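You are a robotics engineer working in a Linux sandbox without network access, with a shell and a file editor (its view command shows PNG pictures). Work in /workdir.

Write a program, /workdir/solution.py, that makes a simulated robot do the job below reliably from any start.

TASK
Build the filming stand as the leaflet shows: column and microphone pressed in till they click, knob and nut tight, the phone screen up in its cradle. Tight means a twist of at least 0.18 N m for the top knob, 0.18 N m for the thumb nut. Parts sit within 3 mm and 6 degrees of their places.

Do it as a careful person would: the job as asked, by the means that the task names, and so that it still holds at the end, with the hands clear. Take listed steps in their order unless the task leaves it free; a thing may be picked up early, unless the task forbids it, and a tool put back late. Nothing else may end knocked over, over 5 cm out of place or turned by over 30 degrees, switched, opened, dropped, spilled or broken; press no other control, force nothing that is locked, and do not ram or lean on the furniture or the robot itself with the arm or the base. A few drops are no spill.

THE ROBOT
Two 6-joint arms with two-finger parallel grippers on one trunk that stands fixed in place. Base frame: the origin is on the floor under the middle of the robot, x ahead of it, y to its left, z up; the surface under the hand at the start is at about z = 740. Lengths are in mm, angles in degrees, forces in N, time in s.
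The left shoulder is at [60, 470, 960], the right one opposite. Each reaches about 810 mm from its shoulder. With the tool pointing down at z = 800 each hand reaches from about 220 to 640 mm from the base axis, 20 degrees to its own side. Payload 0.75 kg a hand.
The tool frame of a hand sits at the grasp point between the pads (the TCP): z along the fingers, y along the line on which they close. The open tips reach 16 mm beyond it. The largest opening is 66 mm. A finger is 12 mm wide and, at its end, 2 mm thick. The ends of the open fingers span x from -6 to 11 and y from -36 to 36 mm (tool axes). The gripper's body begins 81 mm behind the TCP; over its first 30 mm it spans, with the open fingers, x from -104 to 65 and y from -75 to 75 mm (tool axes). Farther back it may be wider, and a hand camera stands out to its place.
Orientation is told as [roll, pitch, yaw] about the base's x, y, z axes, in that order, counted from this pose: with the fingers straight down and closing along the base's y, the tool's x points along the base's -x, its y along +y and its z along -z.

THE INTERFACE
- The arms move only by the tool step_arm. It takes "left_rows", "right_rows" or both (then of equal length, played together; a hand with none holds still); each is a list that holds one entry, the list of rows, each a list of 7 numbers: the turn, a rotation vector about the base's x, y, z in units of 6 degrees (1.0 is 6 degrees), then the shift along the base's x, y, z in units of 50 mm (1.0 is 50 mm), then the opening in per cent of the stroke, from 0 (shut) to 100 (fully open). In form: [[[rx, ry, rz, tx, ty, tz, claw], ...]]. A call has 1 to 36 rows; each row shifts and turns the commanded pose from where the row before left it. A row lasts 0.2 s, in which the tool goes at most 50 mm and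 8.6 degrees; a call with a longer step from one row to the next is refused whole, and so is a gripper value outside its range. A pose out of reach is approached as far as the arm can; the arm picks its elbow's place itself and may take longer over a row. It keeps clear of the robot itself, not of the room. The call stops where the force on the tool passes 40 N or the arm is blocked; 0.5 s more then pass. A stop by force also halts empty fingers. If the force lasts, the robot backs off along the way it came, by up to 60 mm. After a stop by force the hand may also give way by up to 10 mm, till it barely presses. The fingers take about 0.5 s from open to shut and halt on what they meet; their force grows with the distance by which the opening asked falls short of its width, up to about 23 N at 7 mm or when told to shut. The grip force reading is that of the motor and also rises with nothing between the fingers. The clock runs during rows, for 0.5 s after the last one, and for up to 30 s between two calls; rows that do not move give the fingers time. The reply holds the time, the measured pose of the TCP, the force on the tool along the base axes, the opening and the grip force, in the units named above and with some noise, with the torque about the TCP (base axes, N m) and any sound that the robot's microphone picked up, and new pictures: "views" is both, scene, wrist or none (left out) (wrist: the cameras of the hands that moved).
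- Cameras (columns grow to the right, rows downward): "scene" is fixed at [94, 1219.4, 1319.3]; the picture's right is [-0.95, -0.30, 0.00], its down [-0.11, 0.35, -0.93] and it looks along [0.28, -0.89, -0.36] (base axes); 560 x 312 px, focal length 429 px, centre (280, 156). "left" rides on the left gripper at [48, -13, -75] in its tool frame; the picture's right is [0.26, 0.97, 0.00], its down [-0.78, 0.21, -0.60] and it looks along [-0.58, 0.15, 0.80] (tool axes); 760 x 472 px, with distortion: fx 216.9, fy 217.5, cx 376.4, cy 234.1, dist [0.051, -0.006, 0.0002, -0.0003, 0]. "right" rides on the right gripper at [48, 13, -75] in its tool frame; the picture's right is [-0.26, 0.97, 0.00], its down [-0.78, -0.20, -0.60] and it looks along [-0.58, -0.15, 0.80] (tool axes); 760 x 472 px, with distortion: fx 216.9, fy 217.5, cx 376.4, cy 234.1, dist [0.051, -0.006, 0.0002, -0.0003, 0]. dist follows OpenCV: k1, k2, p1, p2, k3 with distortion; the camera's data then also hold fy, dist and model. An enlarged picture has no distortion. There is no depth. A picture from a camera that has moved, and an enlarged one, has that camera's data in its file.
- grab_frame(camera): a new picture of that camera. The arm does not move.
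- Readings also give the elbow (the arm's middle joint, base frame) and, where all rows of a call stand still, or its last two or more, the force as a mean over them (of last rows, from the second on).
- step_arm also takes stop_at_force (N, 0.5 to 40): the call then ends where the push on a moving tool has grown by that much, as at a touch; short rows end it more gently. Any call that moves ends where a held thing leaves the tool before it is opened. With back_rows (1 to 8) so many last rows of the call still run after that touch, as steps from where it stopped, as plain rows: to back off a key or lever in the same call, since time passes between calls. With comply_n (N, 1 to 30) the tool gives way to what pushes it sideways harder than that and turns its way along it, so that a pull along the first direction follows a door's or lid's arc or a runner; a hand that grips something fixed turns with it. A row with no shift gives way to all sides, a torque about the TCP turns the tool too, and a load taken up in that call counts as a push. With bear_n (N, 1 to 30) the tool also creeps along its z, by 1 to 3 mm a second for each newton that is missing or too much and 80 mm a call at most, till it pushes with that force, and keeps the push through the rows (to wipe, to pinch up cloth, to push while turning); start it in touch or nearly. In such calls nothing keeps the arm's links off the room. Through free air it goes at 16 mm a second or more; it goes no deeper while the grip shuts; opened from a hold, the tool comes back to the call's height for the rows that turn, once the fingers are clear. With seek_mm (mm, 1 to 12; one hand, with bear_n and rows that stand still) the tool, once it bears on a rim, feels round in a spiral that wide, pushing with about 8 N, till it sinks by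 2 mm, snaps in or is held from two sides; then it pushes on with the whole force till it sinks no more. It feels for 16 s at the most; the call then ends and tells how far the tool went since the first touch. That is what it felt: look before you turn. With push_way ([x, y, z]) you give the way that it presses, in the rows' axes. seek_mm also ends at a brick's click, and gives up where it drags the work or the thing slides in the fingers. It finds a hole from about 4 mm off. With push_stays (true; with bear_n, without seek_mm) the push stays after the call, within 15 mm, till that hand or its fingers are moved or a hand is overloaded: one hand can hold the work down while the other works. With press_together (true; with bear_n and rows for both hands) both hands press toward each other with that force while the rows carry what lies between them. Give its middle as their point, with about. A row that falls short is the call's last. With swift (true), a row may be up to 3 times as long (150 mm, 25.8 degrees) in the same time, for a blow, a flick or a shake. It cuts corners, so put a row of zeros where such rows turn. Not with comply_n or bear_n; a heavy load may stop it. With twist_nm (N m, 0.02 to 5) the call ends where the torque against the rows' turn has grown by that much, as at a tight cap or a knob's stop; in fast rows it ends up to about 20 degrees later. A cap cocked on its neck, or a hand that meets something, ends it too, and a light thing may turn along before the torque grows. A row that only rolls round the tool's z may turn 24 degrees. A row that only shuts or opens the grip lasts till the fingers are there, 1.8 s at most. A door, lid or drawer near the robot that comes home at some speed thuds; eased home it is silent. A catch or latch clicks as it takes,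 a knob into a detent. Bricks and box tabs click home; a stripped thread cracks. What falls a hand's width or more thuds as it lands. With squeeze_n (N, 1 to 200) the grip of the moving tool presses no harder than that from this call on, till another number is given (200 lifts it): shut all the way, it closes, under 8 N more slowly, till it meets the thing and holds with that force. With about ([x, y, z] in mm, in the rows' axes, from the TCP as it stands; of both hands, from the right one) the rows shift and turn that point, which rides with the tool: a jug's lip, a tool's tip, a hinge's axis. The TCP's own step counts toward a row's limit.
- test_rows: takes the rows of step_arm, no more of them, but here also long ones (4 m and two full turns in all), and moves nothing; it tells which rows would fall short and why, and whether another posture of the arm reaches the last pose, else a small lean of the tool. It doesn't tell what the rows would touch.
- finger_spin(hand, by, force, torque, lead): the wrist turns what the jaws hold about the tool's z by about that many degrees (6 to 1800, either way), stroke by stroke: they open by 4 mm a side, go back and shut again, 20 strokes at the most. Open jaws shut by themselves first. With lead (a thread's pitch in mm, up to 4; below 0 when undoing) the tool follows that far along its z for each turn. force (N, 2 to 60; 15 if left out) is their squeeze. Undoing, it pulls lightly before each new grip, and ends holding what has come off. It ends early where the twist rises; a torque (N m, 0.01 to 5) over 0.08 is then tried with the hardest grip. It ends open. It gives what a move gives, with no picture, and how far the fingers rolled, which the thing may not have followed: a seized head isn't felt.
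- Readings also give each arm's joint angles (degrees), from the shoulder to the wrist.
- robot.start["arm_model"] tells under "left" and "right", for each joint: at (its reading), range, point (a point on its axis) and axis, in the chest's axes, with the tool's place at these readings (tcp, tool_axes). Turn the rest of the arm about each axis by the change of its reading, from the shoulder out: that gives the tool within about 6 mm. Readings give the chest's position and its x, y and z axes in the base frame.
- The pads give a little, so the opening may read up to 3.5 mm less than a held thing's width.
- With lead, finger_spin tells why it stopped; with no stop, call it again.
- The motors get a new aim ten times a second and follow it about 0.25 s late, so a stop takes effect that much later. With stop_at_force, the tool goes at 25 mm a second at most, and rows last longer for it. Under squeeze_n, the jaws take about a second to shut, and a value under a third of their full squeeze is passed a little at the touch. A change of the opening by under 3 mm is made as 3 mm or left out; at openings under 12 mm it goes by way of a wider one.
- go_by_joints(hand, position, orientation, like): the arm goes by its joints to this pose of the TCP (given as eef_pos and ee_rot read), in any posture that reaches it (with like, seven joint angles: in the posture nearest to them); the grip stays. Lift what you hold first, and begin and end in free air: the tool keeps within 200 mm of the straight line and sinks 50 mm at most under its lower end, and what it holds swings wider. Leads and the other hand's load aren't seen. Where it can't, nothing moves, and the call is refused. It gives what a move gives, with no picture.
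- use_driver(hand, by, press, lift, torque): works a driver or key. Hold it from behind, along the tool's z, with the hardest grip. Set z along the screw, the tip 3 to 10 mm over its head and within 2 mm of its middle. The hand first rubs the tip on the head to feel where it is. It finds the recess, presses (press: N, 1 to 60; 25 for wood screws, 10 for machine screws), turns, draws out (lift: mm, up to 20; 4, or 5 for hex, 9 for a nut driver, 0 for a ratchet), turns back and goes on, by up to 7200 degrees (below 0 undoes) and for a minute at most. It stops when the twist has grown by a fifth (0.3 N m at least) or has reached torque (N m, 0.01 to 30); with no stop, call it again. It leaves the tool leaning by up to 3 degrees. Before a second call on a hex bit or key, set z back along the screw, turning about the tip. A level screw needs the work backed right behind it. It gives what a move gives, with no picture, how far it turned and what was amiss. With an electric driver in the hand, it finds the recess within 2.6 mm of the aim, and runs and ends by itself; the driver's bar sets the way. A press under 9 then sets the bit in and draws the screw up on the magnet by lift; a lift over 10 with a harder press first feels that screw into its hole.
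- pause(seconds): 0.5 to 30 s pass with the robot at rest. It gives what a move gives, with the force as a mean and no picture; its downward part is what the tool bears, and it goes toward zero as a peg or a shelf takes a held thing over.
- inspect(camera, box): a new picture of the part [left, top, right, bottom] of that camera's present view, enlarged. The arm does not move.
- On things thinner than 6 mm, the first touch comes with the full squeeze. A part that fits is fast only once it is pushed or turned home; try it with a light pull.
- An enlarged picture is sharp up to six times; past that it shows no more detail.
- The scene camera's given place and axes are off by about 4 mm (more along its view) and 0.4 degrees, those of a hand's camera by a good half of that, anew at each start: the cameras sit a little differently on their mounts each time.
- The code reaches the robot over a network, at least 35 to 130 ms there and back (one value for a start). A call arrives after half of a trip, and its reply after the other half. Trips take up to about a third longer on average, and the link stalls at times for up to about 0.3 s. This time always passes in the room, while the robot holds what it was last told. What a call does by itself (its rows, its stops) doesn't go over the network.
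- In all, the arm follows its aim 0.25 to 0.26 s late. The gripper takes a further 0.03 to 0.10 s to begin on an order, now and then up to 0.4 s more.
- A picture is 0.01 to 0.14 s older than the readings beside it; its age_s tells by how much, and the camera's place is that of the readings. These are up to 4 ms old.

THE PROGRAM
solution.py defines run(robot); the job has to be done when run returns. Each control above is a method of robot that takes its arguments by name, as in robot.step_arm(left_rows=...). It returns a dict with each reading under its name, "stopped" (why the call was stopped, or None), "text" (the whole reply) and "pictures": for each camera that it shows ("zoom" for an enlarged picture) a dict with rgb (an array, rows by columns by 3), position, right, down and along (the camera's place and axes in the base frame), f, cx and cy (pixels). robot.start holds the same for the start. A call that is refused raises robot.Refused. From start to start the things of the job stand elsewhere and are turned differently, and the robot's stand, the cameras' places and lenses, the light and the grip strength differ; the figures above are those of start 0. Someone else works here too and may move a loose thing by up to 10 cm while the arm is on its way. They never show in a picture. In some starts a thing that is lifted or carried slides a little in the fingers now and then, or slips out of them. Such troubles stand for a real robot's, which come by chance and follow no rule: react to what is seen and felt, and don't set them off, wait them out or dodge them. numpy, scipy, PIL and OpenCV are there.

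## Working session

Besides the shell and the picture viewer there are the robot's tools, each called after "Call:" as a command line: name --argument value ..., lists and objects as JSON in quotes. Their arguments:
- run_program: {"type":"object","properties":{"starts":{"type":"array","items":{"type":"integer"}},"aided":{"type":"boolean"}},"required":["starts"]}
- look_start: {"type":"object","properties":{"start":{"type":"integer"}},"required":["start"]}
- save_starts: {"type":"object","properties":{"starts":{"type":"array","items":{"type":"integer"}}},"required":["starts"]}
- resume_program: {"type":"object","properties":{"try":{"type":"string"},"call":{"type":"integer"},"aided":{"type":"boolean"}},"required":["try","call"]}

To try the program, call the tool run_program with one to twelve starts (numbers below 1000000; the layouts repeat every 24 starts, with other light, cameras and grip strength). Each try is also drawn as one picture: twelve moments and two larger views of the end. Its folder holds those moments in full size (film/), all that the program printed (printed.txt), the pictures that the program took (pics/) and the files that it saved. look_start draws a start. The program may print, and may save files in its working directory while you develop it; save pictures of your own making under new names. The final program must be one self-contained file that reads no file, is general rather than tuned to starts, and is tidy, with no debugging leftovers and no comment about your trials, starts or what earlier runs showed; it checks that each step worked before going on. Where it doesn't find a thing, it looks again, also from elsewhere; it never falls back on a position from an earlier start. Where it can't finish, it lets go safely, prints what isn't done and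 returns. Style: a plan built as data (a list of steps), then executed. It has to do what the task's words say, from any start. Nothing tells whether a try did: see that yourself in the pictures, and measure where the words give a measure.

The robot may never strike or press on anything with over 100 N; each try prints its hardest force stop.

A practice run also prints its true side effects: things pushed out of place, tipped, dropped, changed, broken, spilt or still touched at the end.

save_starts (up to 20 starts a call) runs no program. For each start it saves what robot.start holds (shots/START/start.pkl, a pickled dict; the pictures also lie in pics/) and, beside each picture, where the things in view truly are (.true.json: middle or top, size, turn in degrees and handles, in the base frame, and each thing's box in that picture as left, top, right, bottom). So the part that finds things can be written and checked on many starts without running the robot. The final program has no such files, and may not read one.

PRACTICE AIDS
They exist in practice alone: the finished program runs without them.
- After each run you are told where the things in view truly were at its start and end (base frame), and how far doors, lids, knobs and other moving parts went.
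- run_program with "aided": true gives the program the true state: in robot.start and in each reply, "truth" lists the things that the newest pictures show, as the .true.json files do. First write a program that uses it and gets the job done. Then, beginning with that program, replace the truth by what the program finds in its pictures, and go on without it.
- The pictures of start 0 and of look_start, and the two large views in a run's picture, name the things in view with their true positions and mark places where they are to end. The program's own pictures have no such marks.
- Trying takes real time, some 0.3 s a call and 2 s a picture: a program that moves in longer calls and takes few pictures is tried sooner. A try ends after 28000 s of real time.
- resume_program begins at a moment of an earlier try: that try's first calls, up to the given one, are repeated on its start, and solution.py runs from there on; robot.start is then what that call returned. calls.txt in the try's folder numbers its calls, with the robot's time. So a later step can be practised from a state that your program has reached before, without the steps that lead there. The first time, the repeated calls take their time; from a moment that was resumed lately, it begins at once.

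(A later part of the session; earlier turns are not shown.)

View /workdir/dev/sheet.png

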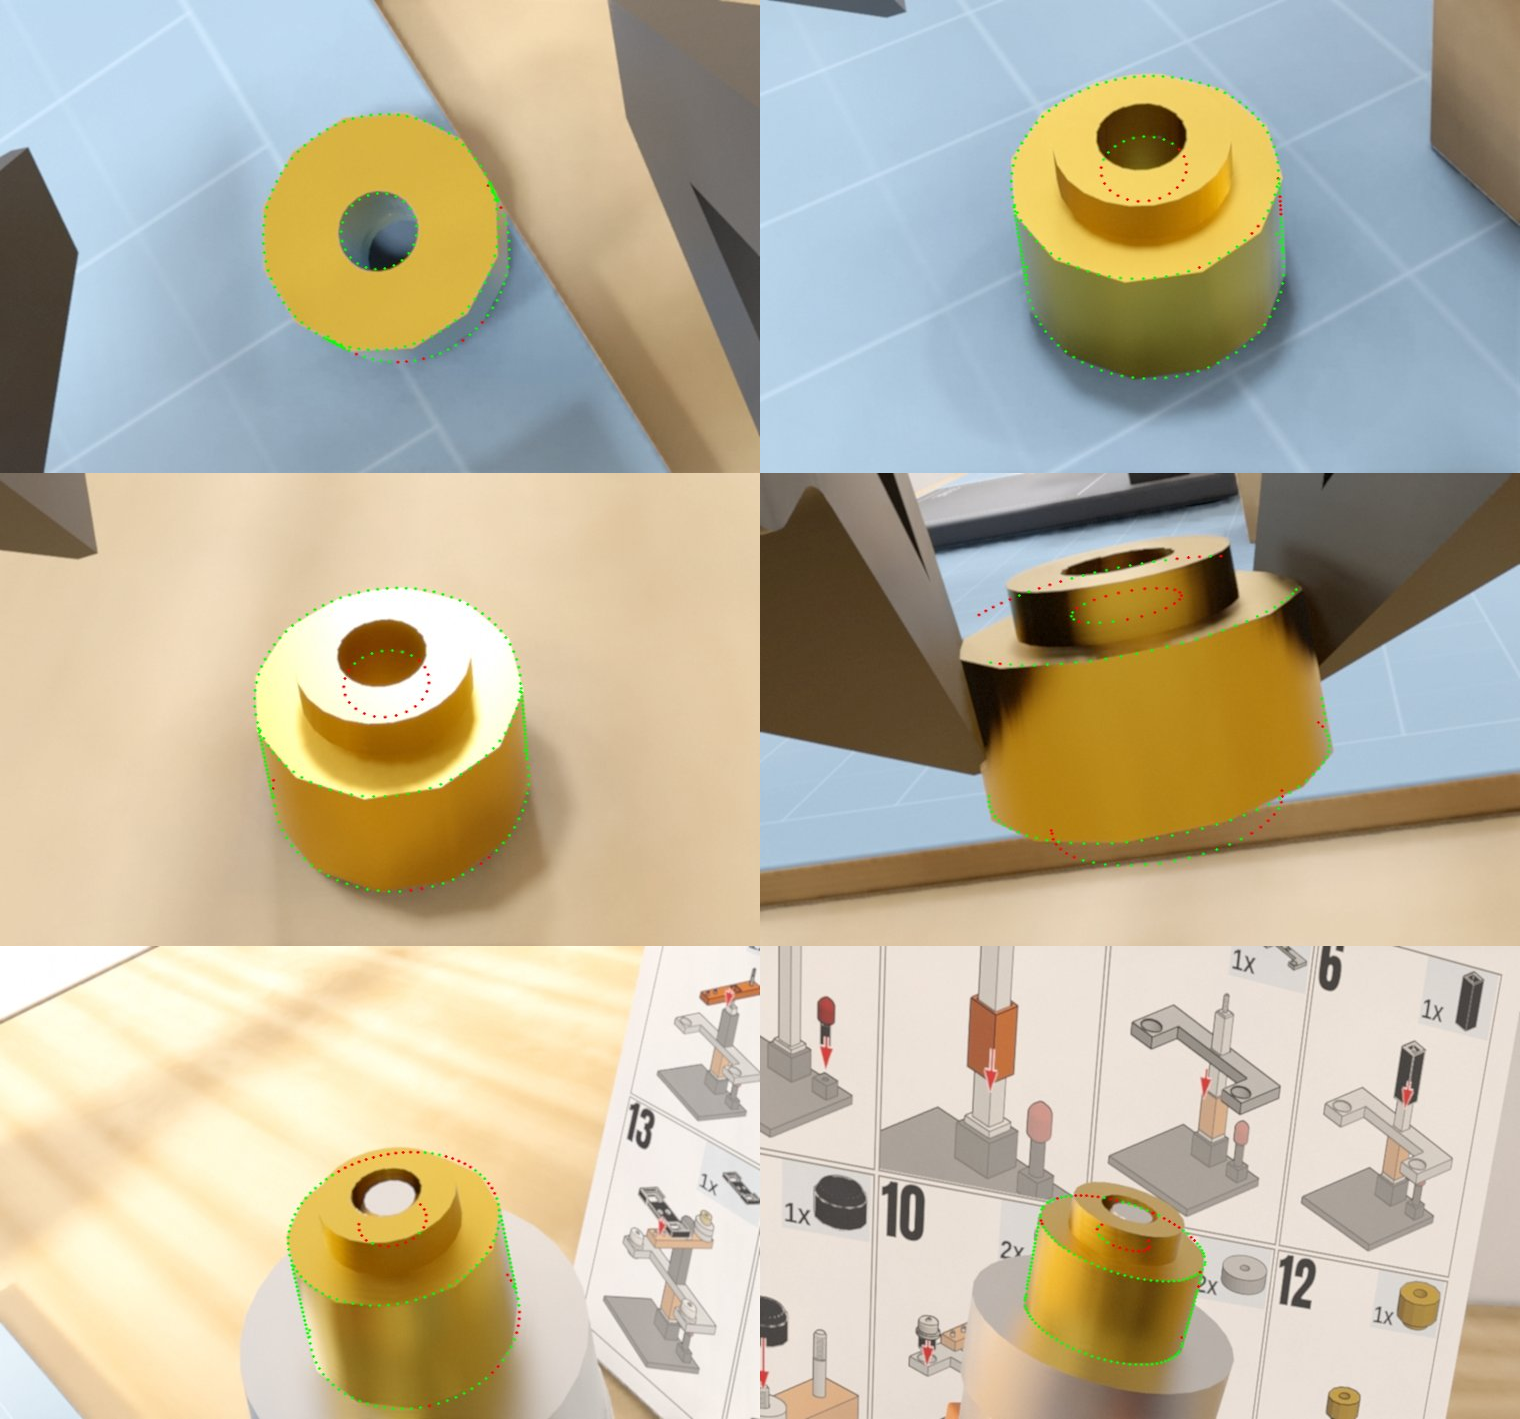

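```bash
cd /workdir && ls && wc -l src/*.py && cat src/b_parts.py
```

```text
__pycache__
build.sh
dev
dv.sh
final.sh
lg.sh
old
pics
runs
shots
solution.py
src
start0
   301 src/a_geom.py
   176 src/b_parts.py
   205 src/c_vision.py
    66 src/d_kin.py
   318 src/e_arm.py
    78 src/f_mat.py
   198 src/g_room.py
   191 src/h_search.py
   297 src/i_grasp.py
   172 src/j_scout.py
   139 src/k_fitting.py
   452 src/l_builder.py
    70 src/m_plan.py
  2663 total
# ---------------------------------------------------------------------------
# The things of the job. The world frame lies in the middle of the mat's top, x away from the robot.
# A part's frame is upright and unturned when the part is built in; its origin is under its (main) hole.
# ---------------------------------------------------------------------------
MAT_HALF = np.array([150.0, 400.0])
MAT_HEIGHT, TABLE_LEVEL, TABLE_FRONT = 746.0, -6.0, -190.0
COLUMN_AT, MIC_AT = np.array([55.1, 0.0]), np.array([55.1, -61.9])
LAMP_HOLE, BOOM_STUD, CRADLE_AT, PITCH = np.array([-53.7, 95.8]), 55.2, -89.8, 1.25


def mat_shape():
    shape = Shape(2.0).loop(rect(-149.8, 149.8, -399.8, 399.8, 0))
    for x in range(-130, 131, 20):
        shape.line((x, -380, 0), (x, 380, 0), LINE)
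    for y in range(-380, 381, 20):
        shape.line((-130, y, 0), (130, y, 0), LINE)
    return shape


def base_shape():
    return (Shape().post(169, 0, 11.7, foot=False).loop(rect(-76.1, 22.1, -72.9, 72.9, 11.8), LINE)
            .post(39.4, 11.7, 41.6, *COLUMN_AT).loop(square(20.3, 41.6, *COLUMN_AT))
            .post(23.5, 11.7, 29.6, *MIC_AT).ring(3.1, 29.6, *MIC_AT))


def column_shape():
    return (Shape().prism(square(17.1, 0), square(20.1, 1.5)).post(20.1, 1.5, 27.6, foot=False)
            .post(29.5, 27.6, 33.4).post(20.1, 33.4, 193.2, foot=False)
            .prism(square(20.1, 193.2), square(16, 195.4), foot=False)
            .lathe([(3.86, 195.4), (3.86, 216.6), (3.0, 217.7)], [2]))


def mic_shape():
    return (Shape().rod(2.9, 0, 13.8, rings=[0]).rod(6.85, 13.8, 43.6, rings=[0])
            .lathe([(7.2, 43.6), (11.3, 47.9), (11.3, 65.5), (8.2, 70.6), (2.5, 73.8)], [0]))


def spacer_shape(height):
    return Shape().post(29.6, 0, height - 0.4).loop(square(20.6, height - 0.4))


def yoke_shape():
    shape = Shape().solid(rect(-17, 17, -76, 76, 0) + rect(-17, 17, -76, 76, 15.6)).loop(square(20.2, 15.6))
    corners = [(17, -116.9), (17, 116.9), (-74.9, 116.9), (-74.9, 75.1), (-17, 75.1), (-17, -75.1), (-74.9, -75.1),
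               (-74.9, -116.9)]
    for z in (0.1, 15.6):
        shape.loop([(x, y, z) for x, y in corners])
    for x, y in corners:
        shape.line((x, y, 0), (x, y, 15.6))
    for side in (-1, 1):
        arm = (-74.9, 17, side * 75.1, side * 116.9)
        shape.solid(rect(*arm, 0) + rect(*arm, 15.6)).ring(14.8, 15.6, LAMP_HOLE[0], side * LAMP_HOLE[1])
    return shape


def boom_shape():
    shape = Shape().box(-114.6, 75, -15.8, 15.8, 0.1, 15.6).loop(square(20.2, 15.6))
    shape.lathe([(3.86, 15.6), (3.86, 55), (3.0, 56)], [0, 2], BOOM_STUD)
    for x in (CRADLE_AT - 14, CRADLE_AT + 14):
        shape.rod(3.8, 15.6, 21.5, x, rings=[0])
    return shape


def disc_shape(radius, height, hole):
    return Shape().rod(radius, 0, height).ring(hole, height)


def knob_shape():
    dome = [(15 * np.cos(a), 17 + 6.8 * np.sin(a)) for a in np.radians(np.linspace(0, 80, 6))]
    return Shape().rod(8.5, 0, 4, rings=[0]).rod(15.7, 4, 17).lathe(dome)


def nut_shape():
    return Shape().rod(8.7, 0, 3.6, rings=[0]).rod(12.75, 3.6, 15.9).ring(4.1, 15.9)


def lamp_shape():
    return (Shape().lathe([(1, 0), (13.5, 0), (14.75, 1.3), (14.75, 23.6)]).rod(20, 23.6, 28.8)
            .lathe([(17, 28.8), (17, 43), (16.6, 44.5), (15.5, 45.6), (14, 46)]).ring(5, 46.2))


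def cradle_shape():
    shape = Shape().solid(rect(-28.7, 28.7, -60, 60, 0) + rect(-28.7, 28.7, -60, 60, 7.8))
    wall = [(-31.5, 31), (-31.5, 62.4), (31.5, 62.4), (31.5, 31), (28.8, 31), (28.8, 59.8), (-28.8, 59.8), (-28.8, 31)]
    for side in (-1, 1):
        for z in (0.1, 7.8):
            shape.line((side * 28.7, -31, z), (side * 28.7, 31, z))
        shape.ring(4.2, 7.8, side * 14).loop(rect(-20, 20, side * 31, side * 52.5, 7.8))
        shape.loop([(x, side * y, 14.7) for x, y in wall])
        for x, y in wall[:4]:
            shape.line((x, side * y, 0), (x, side * y, 14.7))
        for (x0, y0), (x1, y1) in zip(wall[:3], wall[1:4]):
            shape.line((x0, side * y0, 0.1), (x1, side * y1, 0.1))
        for x0, x1, y0 in ((-31.5, -28.8, 31), (28.8, 31.5, 31), (-31.5, 31.5, 59.8)):
            shape.solid(rect(x0, x1, side * y0, side * 62.4, 0) + rect(x0, x1, side * y0, side * 62.4, 14.7))
    return shape


def phone_shape():
    shape = Shape().box(-27.6, 27.6, -58.5, 58.5, 0.6, 8.4).ring(4.2, 8.7, 0, -49.5)
    return shape.line((-26, -40.2, 8.7), (26, -40.2, 8.7)).line((-26, 52.7, 8.7), (26, 52.7, 8.7))


def leaflet_shape():
    board = [(0, -211, -4), (0, 211, -4), (146, 211, 255), (146, -211, 255)]
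    return Shape(3.0, berth=2).solid(board + [(250, y, z) for _, y, z in board]).loop(board)


def slab(x0, x1, y0, y1, z0, z1, **options):
    return Shape(**options).solid(rect(x0, x1, y0, y1, z0) + rect(x0, x1, y0, y1, z1))


SHAPES = {
    "base": base_shape(), "column": column_shape(), "microphone": mic_shape(),
    "short spacer": spacer_shape(55), "long spacer": spacer_shape(75), "yoke": yoke_shape(), "boom": boom_shape(),
    "washer": disc_shape(15, 9, 4.25), "weight": disc_shape(21, 11.9, 4.1), "knob": knob_shape(), "nut": nut_shape(),
    "lamp": lamp_shape(), "cradle": cradle_shape(), "phone": phone_shape(),
    "column rest": Shape().post(44, 0, 32).loop(square(21.4, 32)),
    "microphone rest": Shape().post(26, 0, 18).ring(3.5, 18),
    "leaflet": leaflet_shape(),
}


# The gripper in its tool frame. A finger's frame lies on its gripping face; side is +1 or -1 along y.
def finger_shape(side):
    tip = [(-1.3, 0, 15.8), (8.5, 0, 15.8), (-1.3, 2.5, 15.8), (8.5, 2.5, 15.8)]
    knee = [(-19, 4.5, -38), (18.5, 4.5, -38), (-19, 16, -38), (18.5, 22, -38)]
    heel = [(-25, 6, -54), (26, 6, -48), (26, 24, -48), (26, 6, -56), (26, 24, -56), (-22, 20, -54)]
    root = [(x, y, -79) for x in (-21, 21) for y in (7, 27)]
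    shape = Shape(halo=1.8)
    for corners in (tip + knee, knee + heel + root):
        shape.solid([(x, side * y, z) for x, y, z in corners])
    return shape


def palm_shape(side):
    shape = Shape(halo=2.0, berth=4)
    for x0, x1, y0, y1, z0, z1 in ((-22, 22, -75, 75, -104, -79), (20, 34, -35, 35, -104, -79),
                                   (-39, 22, -23, 23, -215, -104), (-66, -38, -15, 15, -136, -104)):
        shape.solid(rect(x0, x1, y0, y1, z0) + rect(x0, x1, y0, y1, z1))
    shape.solid([(x, y, z) for x, z in ((-108, -116), (-99, -88), (-58, -108), (-69, -139)) for y in (-23, 23)])
    return shape.solid([(x, side * y, z) for x, z in ((44, -84), (54, -70), (67, -80), (58, -94), (34, -92))
                        for y in (4, 26)])


FOREARM_SHAPE = slab(-30, 320, -28, 28, -26, 26, halo=2.0, berth=12)
UPPER_ARM_SHAPE = slab(-25, 85, -35, 35, 0, 330, halo=2.0, berth=12)

# What the arms keep clear of: the table, the wall at its right end, the robot's own stand (in its frame)
# and, till they are found, the room that the parts and the leaflet may take
TABLE_SHAPE = slab(TABLE_FRONT, 600, -700, 700, -60, TABLE_LEVEL).solid(
    rect(-150, 150, -400, 400, -60) + rect(-150, 150, -400, 400, 0))
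WALL_SHAPE = slab(-700, 600, -800, -695, -60, 900)
STAND_SHAPE = slab(-300, 175, -620, 620, 600, 833).rod(95, 833, 910, 60, 470).rod(95, 833, 910, 60, -470)
UNSEEN_SHAPE = slab(-200, 250, -480, 480, 0, 230).solid(rect(168, 500, -350, 400, 0) + rect(320, 500, -350, 400, 275))

# A part's paints from its foot up (each reaches to that height), the turn about its z that changes nothing,
# and the ways in which it can rest (tilts about its x and y), the usual one first
KINDS = {
    "base": ({"dark": 99}, 360, [(0, 0)]),
    "yoke": ({"pale": 99}, 360, [(0, 0), (180, 0)]),
    "boom": ({"orange": 15.7, "pale": 99}, 360, [(0, 0), (90, 0), (-90, 0)]),
    "cradle": ({"dark": 99}, 180, [(0, 0), (180, 0)]),
    "phone": ({"pale": 99}, 360, [(0, 0)]),
    "column rest": ({"wood": 99}, 90, [(0, 0)]),
    "column": ({"pale": 999}, 90, [(0, 91.7)]),
    "lamp": ({"dark": 23.7, "pale": 99}, 0, [(0, 0), (0, 77), (0, 101), (0, 180)]),
    "long spacer": ({"dark": 99}, 90, [(0, 0), (0, 90)]),
    "short spacer": ({"orange": 99}, 90, [(0, 0), (0, 90)]),
    "microphone rest": ({"wood": 99}, 90, [(0, 0)]),
    "microphone": ({"pale": 13.8, "dark": 43.6, "red": 99}, 0, [(0, 83)]),
    "weight": ({"pale": 99}, 0, [(0, 0), (0, 90)]),
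    "knob": ({"dark": 99}, 0, [(0, 0), (0, 90), (0, 170)]),
    "washer": ({"pale": 99}, 0, [(0, 0), (0, 90)]),
    "nut": ({"brass": 99}, 0, [(0, 0), (0, 180), (0, 90)]),
}
```

```bash
cd /workdir && cat src/h_search.py src/g_room.py
```

```text
# ---------------------------------------------------------------------------
# Finding parts
# ---------------------------------------------------------------------------
# Each paint's tones against those of the mat: means, then standard deviations
PAINTS = {
    "mat": ((-0.1, 0.0, 0.0), (0.4, 0.08, 0.03)), "wood": ((-0.1, -0.68, -0.03), (0.4, 0.15, 0.035)),
    "pale": ((0.15, -0.3, 0.02), (0.22, 0.08, 0.03)), "dark": ((-0.75, -0.23, 0.04), (0.33, 0.11, 0.03)),
    "orange": ((-0.25, -1.15, 0.03), (0.3, 0.3, 0.06)), "brass": ((-0.25, -0.95, -0.2), (0.3, 0.28, 0.07)),
    "red": ((-0.55, -1.0, 0.4), (0.35, 0.35, 0.16)),
}


def paints_in(view, uv):
    """The chance of each paint at these pixels."""
    if view.paints is None:
        tone, blue = tones(cv2.GaussianBlur(view.rgb, (0, 0), 0.8)), blue_and_wood(view)[0]
        tone -= np.median(tone[blue], 0) if blue.sum() > 2000 else np.float32((5.2, 0.32, -0.02))
        odds = np.stack([(1 + (((tone - np.float32(mean)) / np.float32(spread)) ** 2).sum(-1) / 8) ** -5.5
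                         for mean, spread in PAINTS.values()], -1)
        view.paints = np.uint8(255 * odds / (odds.sum(-1, keepdims=True) + 0.003) + 0.5)
    return view.sample(view.paints, uv) / np.float32(255)


def paint_at(kind, points):
    layers = KINDS[kind][0]
    return np.array([list(PAINTS).index(name) for name in layers])[np.searchsorted(list(layers.values()), points[:, 2])]


def ground_at(points, base=None):
    """The height of what a thing would rest on there."""
    height = np.interp((np.abs(points[..., :2]) - MAT_HALF).max(-1), (0, 25), (0, TABLE_LEVEL))
    if base is None:
        return height
    return np.where(np.abs((points[..., :2] - base.place[:2]) @ base.world[:2, :2]).max(-1) < 84, 11.7, height)


def resting(kind, tilts):
    """The pose in which a part so tilted lies on level ground with its middle over the origin."""
    T, shape = spin(0, tilts[0]) @ spin(1, tilts[1]), SHAPES[kind]
    return shifted(T, -np.append(apply(T, shape.middle)[:2], apply(T, shape.hull)[:, 2].min()))


def leaning(body):
    """Poses in which the body would lean over the mat's edge, if it lies on that."""
    middle = apply(body.world, body.shape.middle)
    beyond = np.abs(middle[:2]) - MAT_HALF
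    if abs(beyond.max()) > body.shape.radius + 3 or body.shape.radius > 50:
        return []
    outward = np.sign(middle) * (X, Y)[beyond.argmax()]
    return [pose(middle - Z, turn(np.cross(Z, outward) * angle)) @ pose(-middle) @ body.world for angle in (12, 25, 40)]


def paint_share(body, views, hiders):
    """How well the body's paints agree with the views."""
    skin, agreement = apply(body.world, body.shape.skin), [[0.0]]
    for view in views:
        shown = view.inside(view.project(skin)) & ~view.hidden(skin, [body] + hiders)
        if shown.any():
            chances = paints_in(view, view.project(skin[shown])[None])[0]
            agreement.append(chances[np.arange(len(chances)), paint_at(body.name, body.shape.skin[shown])])
    return float(np.concatenate(agreement).mean())


def merit_of(score):
    """How well a fit went, from 0 to 1, by the share and the number of its points that found an edge."""
    share, count = score
    return share * count / (count + 15)


def thinned(count, most):
    return np.linspace(0, count - 1, min(count, most)).astype(int)


class Search:
    """Finds parts in shots: first on plans of the edges and paints that the views agree on, then by a fit."""
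    CELL, LAYER = 2.5, 4.0

    def __init__(self, shots, known):
        self.shots, self.known, self.layers = shots, known, {}
        self.base = next((body for body in known if body.name == "base"), None)
        self.grid = np.stack(np.meshgrid(np.arange(-230, 320, self.CELL), np.arange(-600, 600, self.CELL),
                                         indexing="ij"), -1)
        self.ground = ground_at(self.grid, self.base)

    def layer(self, index):
        """At a height over the ground: the edges' direction (its angle doubled), then the chance of each paint."""
        if index not in self.layers:
            points = np.dstack([self.grid, self.ground + index * self.LAYER])
            total, weights = 0, 0.02
            for shot in self.shots:
                view, ray = shot.views[0], shot.camera.place - points
                uv, square = view.project(points), (ray ** 2).sum(-1)
                weight = np.minimum(300 * ray[..., 2].clip(0) / square, 1) ** 3 * view.inside(uv)
                weight = weight.astype(np.float32) * view.sample(shot.unhidden, uv / 4)
                plan = view.sample(view.level(1), uv)
                gx, gy = (cv2.Sobel(plan, -1, *order) / 4 for order in ((0, 1), (1, 0)))
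                xx, yy, xy = (gx * gx).mean(-1), (gy * gy).mean(-1), (gx * gy).mean(-1)
                edges = np.dstack([xx - yy, 2 * xy]) / (xx + yy + 0.1 ** 2)[..., None]
                total = total + weight[..., None] * np.dstack([edges, paints_in(view, uv)])
                weights = weights + weight
            self.layers[index] = np.moveaxis(total / weights[..., None], -1, 0).astype(np.float32, order="C")
        return self.layers[index]

    def guesses(self, kind, T, count):
        """The likeliest poses for a part that rests like T, with their scores."""
        shape, back = SHAPES[kind], inv(T)
        eyes = apply(back, circle(450, 1000, n=6))
        points, tangents, kinds = shape.outline(apply(back, 1000 * Z))
        tangents = tangents @ T[:3, :3].T
        shown = np.mean([~shape.hides(points, eye, -0.35) for eye in eyes], 0) > 0.7
        chosen = np.flatnonzero(shown & (np.abs(tangents[:, 2]) < 0.4) & (kinds == STEP))
        chosen = chosen[thinned(len(chosen), 70)]
        faces = shape.skin[np.all([~shape.hides(shape.skin, eye, -0.35) for eye in eyes], 0)]
        faces = faces[np.argsort(-cKDTree(points).query(faces)[0].clip(0, 4), kind="stable")[:len(faces) // 2]]
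        faces = faces[thinned(len(faces), 20)]
        marks, paints = apply(T, np.vstack([points[chosen], faces])), paint_at(kind, faces)
        layers = [self.layer(index) for index in np.round(marks[:, 2] / self.LAYER).astype(int)]
        tinted = np.mean([layer[2 + paint] for layer, paint in zip(layers[len(chosen):], paints)], 0)
        size = int(shape.radius / self.CELL)
        cells = np.argwhere(cv2.blur(tinted, (size, size)) > 0.06)
        flat, width = cells @ (tinted.shape[1], 1), tinted.shape[1]
        period = KINDS[kind][1] if tilt_of(T) < 5 else 360
        bearings, found = np.degrees(np.arctan2(tangents[chosen, 1], tangents[chosen, 0])), []
        for yaw in np.linspace(0, period, max(1, int(period * shape.radius / 250)), endpoint=False):
            offsets = np.round(apply(spin(2, yaw), marks)[:, :2] / self.CELL).astype(int) @ (width, 1)
            edge, tint = np.zeros((2, len(cells)), np.float32)
            for layer, offset, angle in zip(layers, offsets, np.radians(2 * (bearings + yaw))):
                for channel, factor in enumerate((np.cos(angle), np.sin(angle))):
                    edge -= np.float32(factor) * layer[channel].take(flat + offset, mode="clip")
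            for layer, offset, paint in zip(layers[len(chosen):], offsets[len(chosen):], paints):
                tint += layer[2 + paint].take(flat + offset, mode="clip")
            score = (edge / len(chosen)).clip(0) * (0.15 + tint / len(faces))
            found += [(score[i], *cells[i], yaw) for i in np.argsort(-score)[:150]]
        kept = []
        for score, i, j, yaw in sorted(found, reverse=True):
            if all(np.hypot(i - a, j - b) > 4 or abs(wrap(yaw - c, period or 1)) > 25 for _, a, b, c in kept):
                kept.append((score, i, j, yaw))
                if len(kept) == count:
                    break
        return [(score, shifted(spin(2, yaw), (*self.grid[i, j], self.ground[i, j])) @ T) for score, i, j, yaw in kept]

    def leaflet(self):
        """The leaflet. It stands on the edge, as long as its foot, that has wood before it and paper behind it."""
        across, wood = self.layer(0)[[0, 2 + list(PAINTS).index("wood")]]
        spots = np.stack(np.meshgrid(np.arange(165, 300, 2), np.arange(-150, 250, 10), [0]), -1).reshape(-1, 3)
        poses = shifted(spin(2, np.arange(-15, 15.5)), spots[:, None]).reshape(-1, 4, 4)

        def along_foot(plan, x):
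            points = apply(poses, x * X + np.outer(np.linspace(-200, 200, 21), Y))[..., :2]
            cells = ((points - self.grid[0, 0]) / self.CELL).round().astype(int)
            return plan[cells[..., 0].clip(0, len(plan) - 1), cells[..., 1]].mean(1)

        scores = along_foot(across, 0) + along_foot(wood, -10) - along_foot(wood, 10)
        body = Body("leaflet", SHAPES["leaflet"], poses[scores.argmax()])
        fit([shot.views[0] for shot in self.shots], [body], {body: (4, 8, 0.1, 0.1, 0.3, 1)}, [], (12, 6, 3, 2))
        return body

    def overlaps(self, body):
        core = body.shape.middle + 0.7 * (body.shape.skin - body.shape.middle)
        points = apply(body.world, core)
        return any((other.shape.distance(apply(inv(other.world), points), 1) < -1).mean() > 0.25
                   for other in self.known if not other.name.endswith("rest"))

    def rate(self, body):
        """Fits the body to the nearest shots; returns its merit there."""
        middle = apply(body.world, body.shape.middle)
        shots = [shot for shot in self.shots if shot.sees(middle, self.known)]
        shots = sorted(shots, key=lambda shot: norm(shot.camera.place - middle))[:5]
        views = [shot.views[int(shot.views[1].inside(shot.views[1].project(middle), 15))] for shot in shots]
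        score = fit(views, [body], {body: (4, 4, 3, 4, 4, 4)}, self.known, (6, 4, 2, 1))[body]
        return merit_of(score) * min(1, paint_share(body, views, self.known) / 0.3)

    def find(self, kind, hints=()):
        """The thing of this kind that shows best, or None. hints: poses in which it may well be."""
        usual, *others = [resting(kind, tilts) for tilts in KINDS[kind][2]]
        hints = [*hints, *(body.world @ pose(4 * Z) for body in self.known if body.name == kind + " rest")]
        rated = []

        def best_of(poses, count):
            bodies = [body for body in (Body(kind, SHAPES[kind], T) for T in poses) if not self.overlaps(body)]
            rated.extend((self.rate(body), body) for body in bodies[:count])
            return max(rated, key=lambda entry: entry[0], default=(0, None))

        for rests in ([usual] + [shifted(usual, 11.4 * Z)] * (kind == "phone"), others):
            guesses = sorted((guess for T in rests for guess in self.guesses(kind, T, 12)), key=lambda guess: -guess[0])
            merit, body = best_of(hints + [T for _, T in guesses], 4 + len(hints))
            if body and merit < 0.7:
                merit, body = best_of(leaning(body), 9)
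            if merit > 0.55:
                break
        return body if merit > 0.4 else None
# ---------------------------------------------------------------------------
# The room: what stands where, and ways through it
# ---------------------------------------------------------------------------
BACK_OFF, LIFT = 45.0, 40.0


def cheapest(costs, surcharge, slack=0.0, most=None):
    """The index of the least cost plus surcharge(index), which is dear to reckon; None if all are infinite.

    One that is within slack of the least will do, and so will the best of the most likely ones."""
    least, choice = np.inf, None
    for i in np.argsort(costs)[:most]:
        if not costs[i] + slack < least:
            break
        total = costs[i] + surcharge(i)
        if total < least:
            least, choice = total, i
    return choice


def crowding(room, least, ample, price):
    """The cost of so little room: nothing where it is ample, the price at the least, infinite below that."""
    return np.where(room >= least, price * ((ample - np.minimum(room, ample)) / (ample - least)) ** 2, np.inf)


def strain(q):
    """The cost of a posture: infinite out of reach, and rising near the joints' limits."""
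    room = np.minimum(q - JOINT_LOW, JOINT_HIGH - q) / (10, 12.5, 14, 40, 16, 25)
    return np.where(leeway(q) > 0, np.maximum(1 - room, 0) ** 2 @ (20, 35, 20, 20, 20, 20), np.inf)


def travel_length(a, b):
    """About how many millimetres the hand's parts go from one posture to another."""
    return np.linalg.norm((a - b) * (8, 8, 7, 4, 4, 3), axis=-1)


def exposure(places):
    """The cost of carrying a thing through these places, by how far it could fall and how near to the table's edge."""
    heights, inside = places[:, 2].clip(1), places[:, 0] - TABLE_FRONT
    return heights / 40 + 40 * np.clip(1 - (inside - 20) / (0.6 * heights), 0, 1)


class Room:
    # Ways out of a tight place: so far up, toward the shoulder and back along the tool
    LIFTS = ((0, 0, 0), (40, 0, 0), (10, 0, 50), (90, 0, 0), (70, 20, 70), (160, 0, 0), (160, 60, 0), (140, 40, 90),
             (250, 130, 0), (320, 240, 0))

    def __init__(self, arms):
        self.arms = arms
        self.table, self.wall = Body("table", TABLE_SHAPE), Body("wall", WALL_SHAPE)
        self.stand = Body("stand", STAND_SHAPE)
        self.things, self.built, self.shunned = [Body("unseen", UNSEEN_SHAPE)], [], []

    def locate_stand(self):
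        right, left = sorted(self.arms, key=lambda arm: -arm.sign)
        across = left.root[:3, 3] - right.root[:3, 3]
        T = spin(2, np.degrees(np.arctan2(-across[0], across[1])))
        self.stand.T = shifted(T, right.root[:3, 3] - apply(T, right.shoulder[:3, 3]))

    @property
    def standing(self):
        return [body for body in self.things if all(body is not arm.held for arm in self.arms)]

    def obstacles(self, but=None):
        return [self.table, self.wall, self.stand] + [body for body in self.standing if body is not but]

    def loose(self, kind):
        return [body for body in self.things if body.name == kind and body not in self.built]

    def check_load(self, arm):
        """Forgets a part that has left the fingers."""
        if arm.held and arm.width < 3:
            self.things.remove(arm.held)
            arm.held = None

    def seat(self, step):
        """A step's host, and the pose in which its part is to sit."""
        host = next(body for body in self.built if body.name == step.host)
        return host, host.world @ pose(step.seat)

    def lift_for(self, part, least=LIFT):
        """How far a part has to rise to be free of what it sits in or on."""
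        lifts = least + np.arange(0, 200, 10)
        free = clearance([(part.shape, shifted(part.world, np.outer(lifts, Z)))], self.obstacles(part), 7) > 6
        return lifts[free.argmax()]

    def raised(self, arm, q, height, pull, back):
        """The posture with the tool drawn back, higher and nearer to the shoulder, or nearer still if it must be."""
        T = arm.frames(q)[-1] @ pose(-back * Z)
        inward = unit((arm.root[:3, 3] - T[:3, 3]) * (1, 1, 0))
        options = arm.joints(shifted(T, height * Z + np.outer(pull + np.arange(0, 300, 10), inward)))
        options = options[options[:, 2] > min(q[2], JOINT_LOW[2] + 6) - 1]
        if height == 0 or not len(options):
            return q
        lifted = np.clip(options[0], JOINT_LOW, JOINT_HIGH)
        if np.abs(lifted - q)[[3, 5]].max() > 60:
            lifted[3:] = q[3:]
        return lifted

    def room_for(self, arm, q, opening, cap=30):
        return clearance(arm.movers(q, opening, arm.load), self.obstacles() + arm.other.bodies, cap)

    def way_out(self, arm, q, is_free):
        """Postures from q on, found by groping at random, to one from which the arm can rise freely."""
        ways, latest = [[q]], [q]
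        for aim in np.random.default_rng(0).uniform(JOINT_LOW, JOINT_HIGH, (500, 6)):
            if latest and is_free(latest[-1], self.raised(arm, latest[-1], *self.LIFTS[-2])):
                return latest
            way = ways[travel_length(np.array([way[-1] for way in ways]), aim).argmin()]
            step = way[-1] + (aim - way[-1]) * 40 / travel_length(aim, way[-1])
            latest = way + [step] if is_free(way[-1], step) else []
            ways += [latest] * bool(latest)
        return [q]

    def route(self, arm, goal, opening):
        """A way from the arm's posture to the goal, lifted at either end as far as need be; the fingers change to
        the opening on its middle leg. Returns its postures, and the opening and the room in each."""
        ends = ((arm.q, arm.width), (goal, opening))
        allowances = [(q, self.room_for(arm, q, width)[0] - 1.5) for q, width in ends]

        @cache
        def leg(a, b, openings, least=6.5):
            """Near an end that is tight itself, less than the least room will do."""
            path = np.linspace(a, b, int(travel_length(np.array(a), b) / 22) + 2)
            room = np.min([self.room_for(arm, path, each) for each in set(openings)], 0)
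            needed = np.min([start + travel_length(path, q) / 10 for q, start in allowances], 0).clip(None, least)
            costs = 0.25 * (30 - room) ** 2 + (exposure(arm.frames(path)[-1][:, :3, 3]) if arm.held else 0)
            return path, np.full(len(path), openings[-1]), room, costs[1:].sum() if all(room >= needed) else np.inf

        def legs(out, into):
            stations = [tuple(q) for q in out + into]
            openings = [arm.width] * len(out) + [opening] * len(into)
            return map(leg, stations, stations[1:], zip(openings, openings[1:]))

        def danger(i):
            total = 0
            for *_, cost in legs(*routes[i]):
                total += cost
                if total == np.inf:
                    break
            return total

        def escape(q, width, least):
            return self.way_out(arm, q, lambda a, b: leg(tuple(a), tuple(b), (width,), least)[-1] < np.inf)

        for least in (None, 14, 6.5):
            first, last = (escape(*end, least) if least else [end[0]] for end in ends)
            lifted = [[self.raised(arm, way[-1], *lift) for lift in self.LIFTS] for way in (first, last)]
            routes = [([*first, a], [b, *last[::-1]]) for a in lifted[0] for b in lifted[1]]
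            choice = cheapest([travel_length(np.diff(a + b, axis=0), 0).sum() for a, b in routes], danger, 40)
            if choice is not None:
                return map(np.concatenate, list(zip(*legs(*routes[choice])))[:3])
        raise Blocked(f"there is no free way for the {arm.side} arm")

    def travel(self, arm, goal, opening=Arm.STROKE):
        """Takes the arm to a posture: swiftly where there is room, slowly near things and at both ends."""
        if leeway(goal) < -4:
            raise Blocked(f"the {arm.side} arm can't reach that far")
        if arm.astray:
            arm.sync()
        arm.trim = np.eye(4)
        path, openings, room = self.route(arm, goal, arm.width if arm.held else opening)
        lengths = travel_length(path[1:], path[:-1])
        gone = np.concatenate([[0], np.cumsum(lengths)])
        pace = np.minimum(np.interp(room, (8, 30), (16, 55)), 16 + 0.4 * np.minimum(gone, gone[-1] - gone))
        rows = paced(np.column_stack([path, openings]), lengths / np.minimum(pace[1:], pace[:-1]))
        arm.follow(rows[:, :6], openings=None if arm.held else rows[:, 6])

    def vantage(self, arm, points, hiders, keep_off=(), across=None, ranges=(170, 230, 300, 380)):
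        """A posture in which the arm's camera sees the points well, from across that direction if one is given.

        keep_off: shapes with their poses, which the arm must leave room for."""
        middle, mount = points.mean(0), arm.camera.T
        turns = aimed(*np.meshgrid(np.arange(0, 360, 15), np.arange(-15, 76, 15))).reshape(-1, 4, 4)
        turns = np.vstack([turns, turns @ spin(2, 180)])
        marks = [apply(mount, unit((0, -rise, 1)) * distance) for rise in (0.3, 0.65) for distance in ranges]
        q = np.vstack([arm.q] + [arm.joints(shifted(turns, middle - apply(turns, mark))) for mark in marks])
        q = q[leeway(q) > 0]
        cameras = arm.frames(q)[-1] @ mount
        sights, local = middle - cameras[:, :3, 3], apply(inv(cameras), middle)
        distances, slant = np.linalg.norm(sights, axis=1), unit(sights)
        costs = strain(q) + np.abs(distances - ranges[0]) / 7 + np.minimum(travel_length(q, arm.q) / 50, 12)
        costs += np.where(unit(local) @ unit((0, -0.45, 1)) > 0.93, 0, np.inf) + 10 * (np.abs(q - arm.q).max(1) > 0)
        if across is None:
            costs += 80 * (1 + slant[:, 2])
        else:
            costs += 50 * (unit(slant[:, :2]) @ across[:2]) ** 2 + 60 * (slant[:, 2] + 0.55) ** 2
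        obstacles = self.obstacles() + arm.other.bodies
        others = [Body("", shape, T) for shape, poses in keep_off for T in poses]

        def surcharge(i):
            unseen = hidden_from(cameras[i, :3, 3], points, hiders + arm.other.bodies).mean()
            movers = arm.movers(q[i], Arm.STROKE)
            cost = 150 * unseen + crowding(clearance(movers, obstacles, 35), 15, 35, 30)[0]
            return cost + crowding(clearance(movers, others, 50), 25, 50, 30)[0] if np.isfinite(cost) else cost

        i = cheapest(costs, surcharge, 8, 500)
        return None if i is None else q[i]
```

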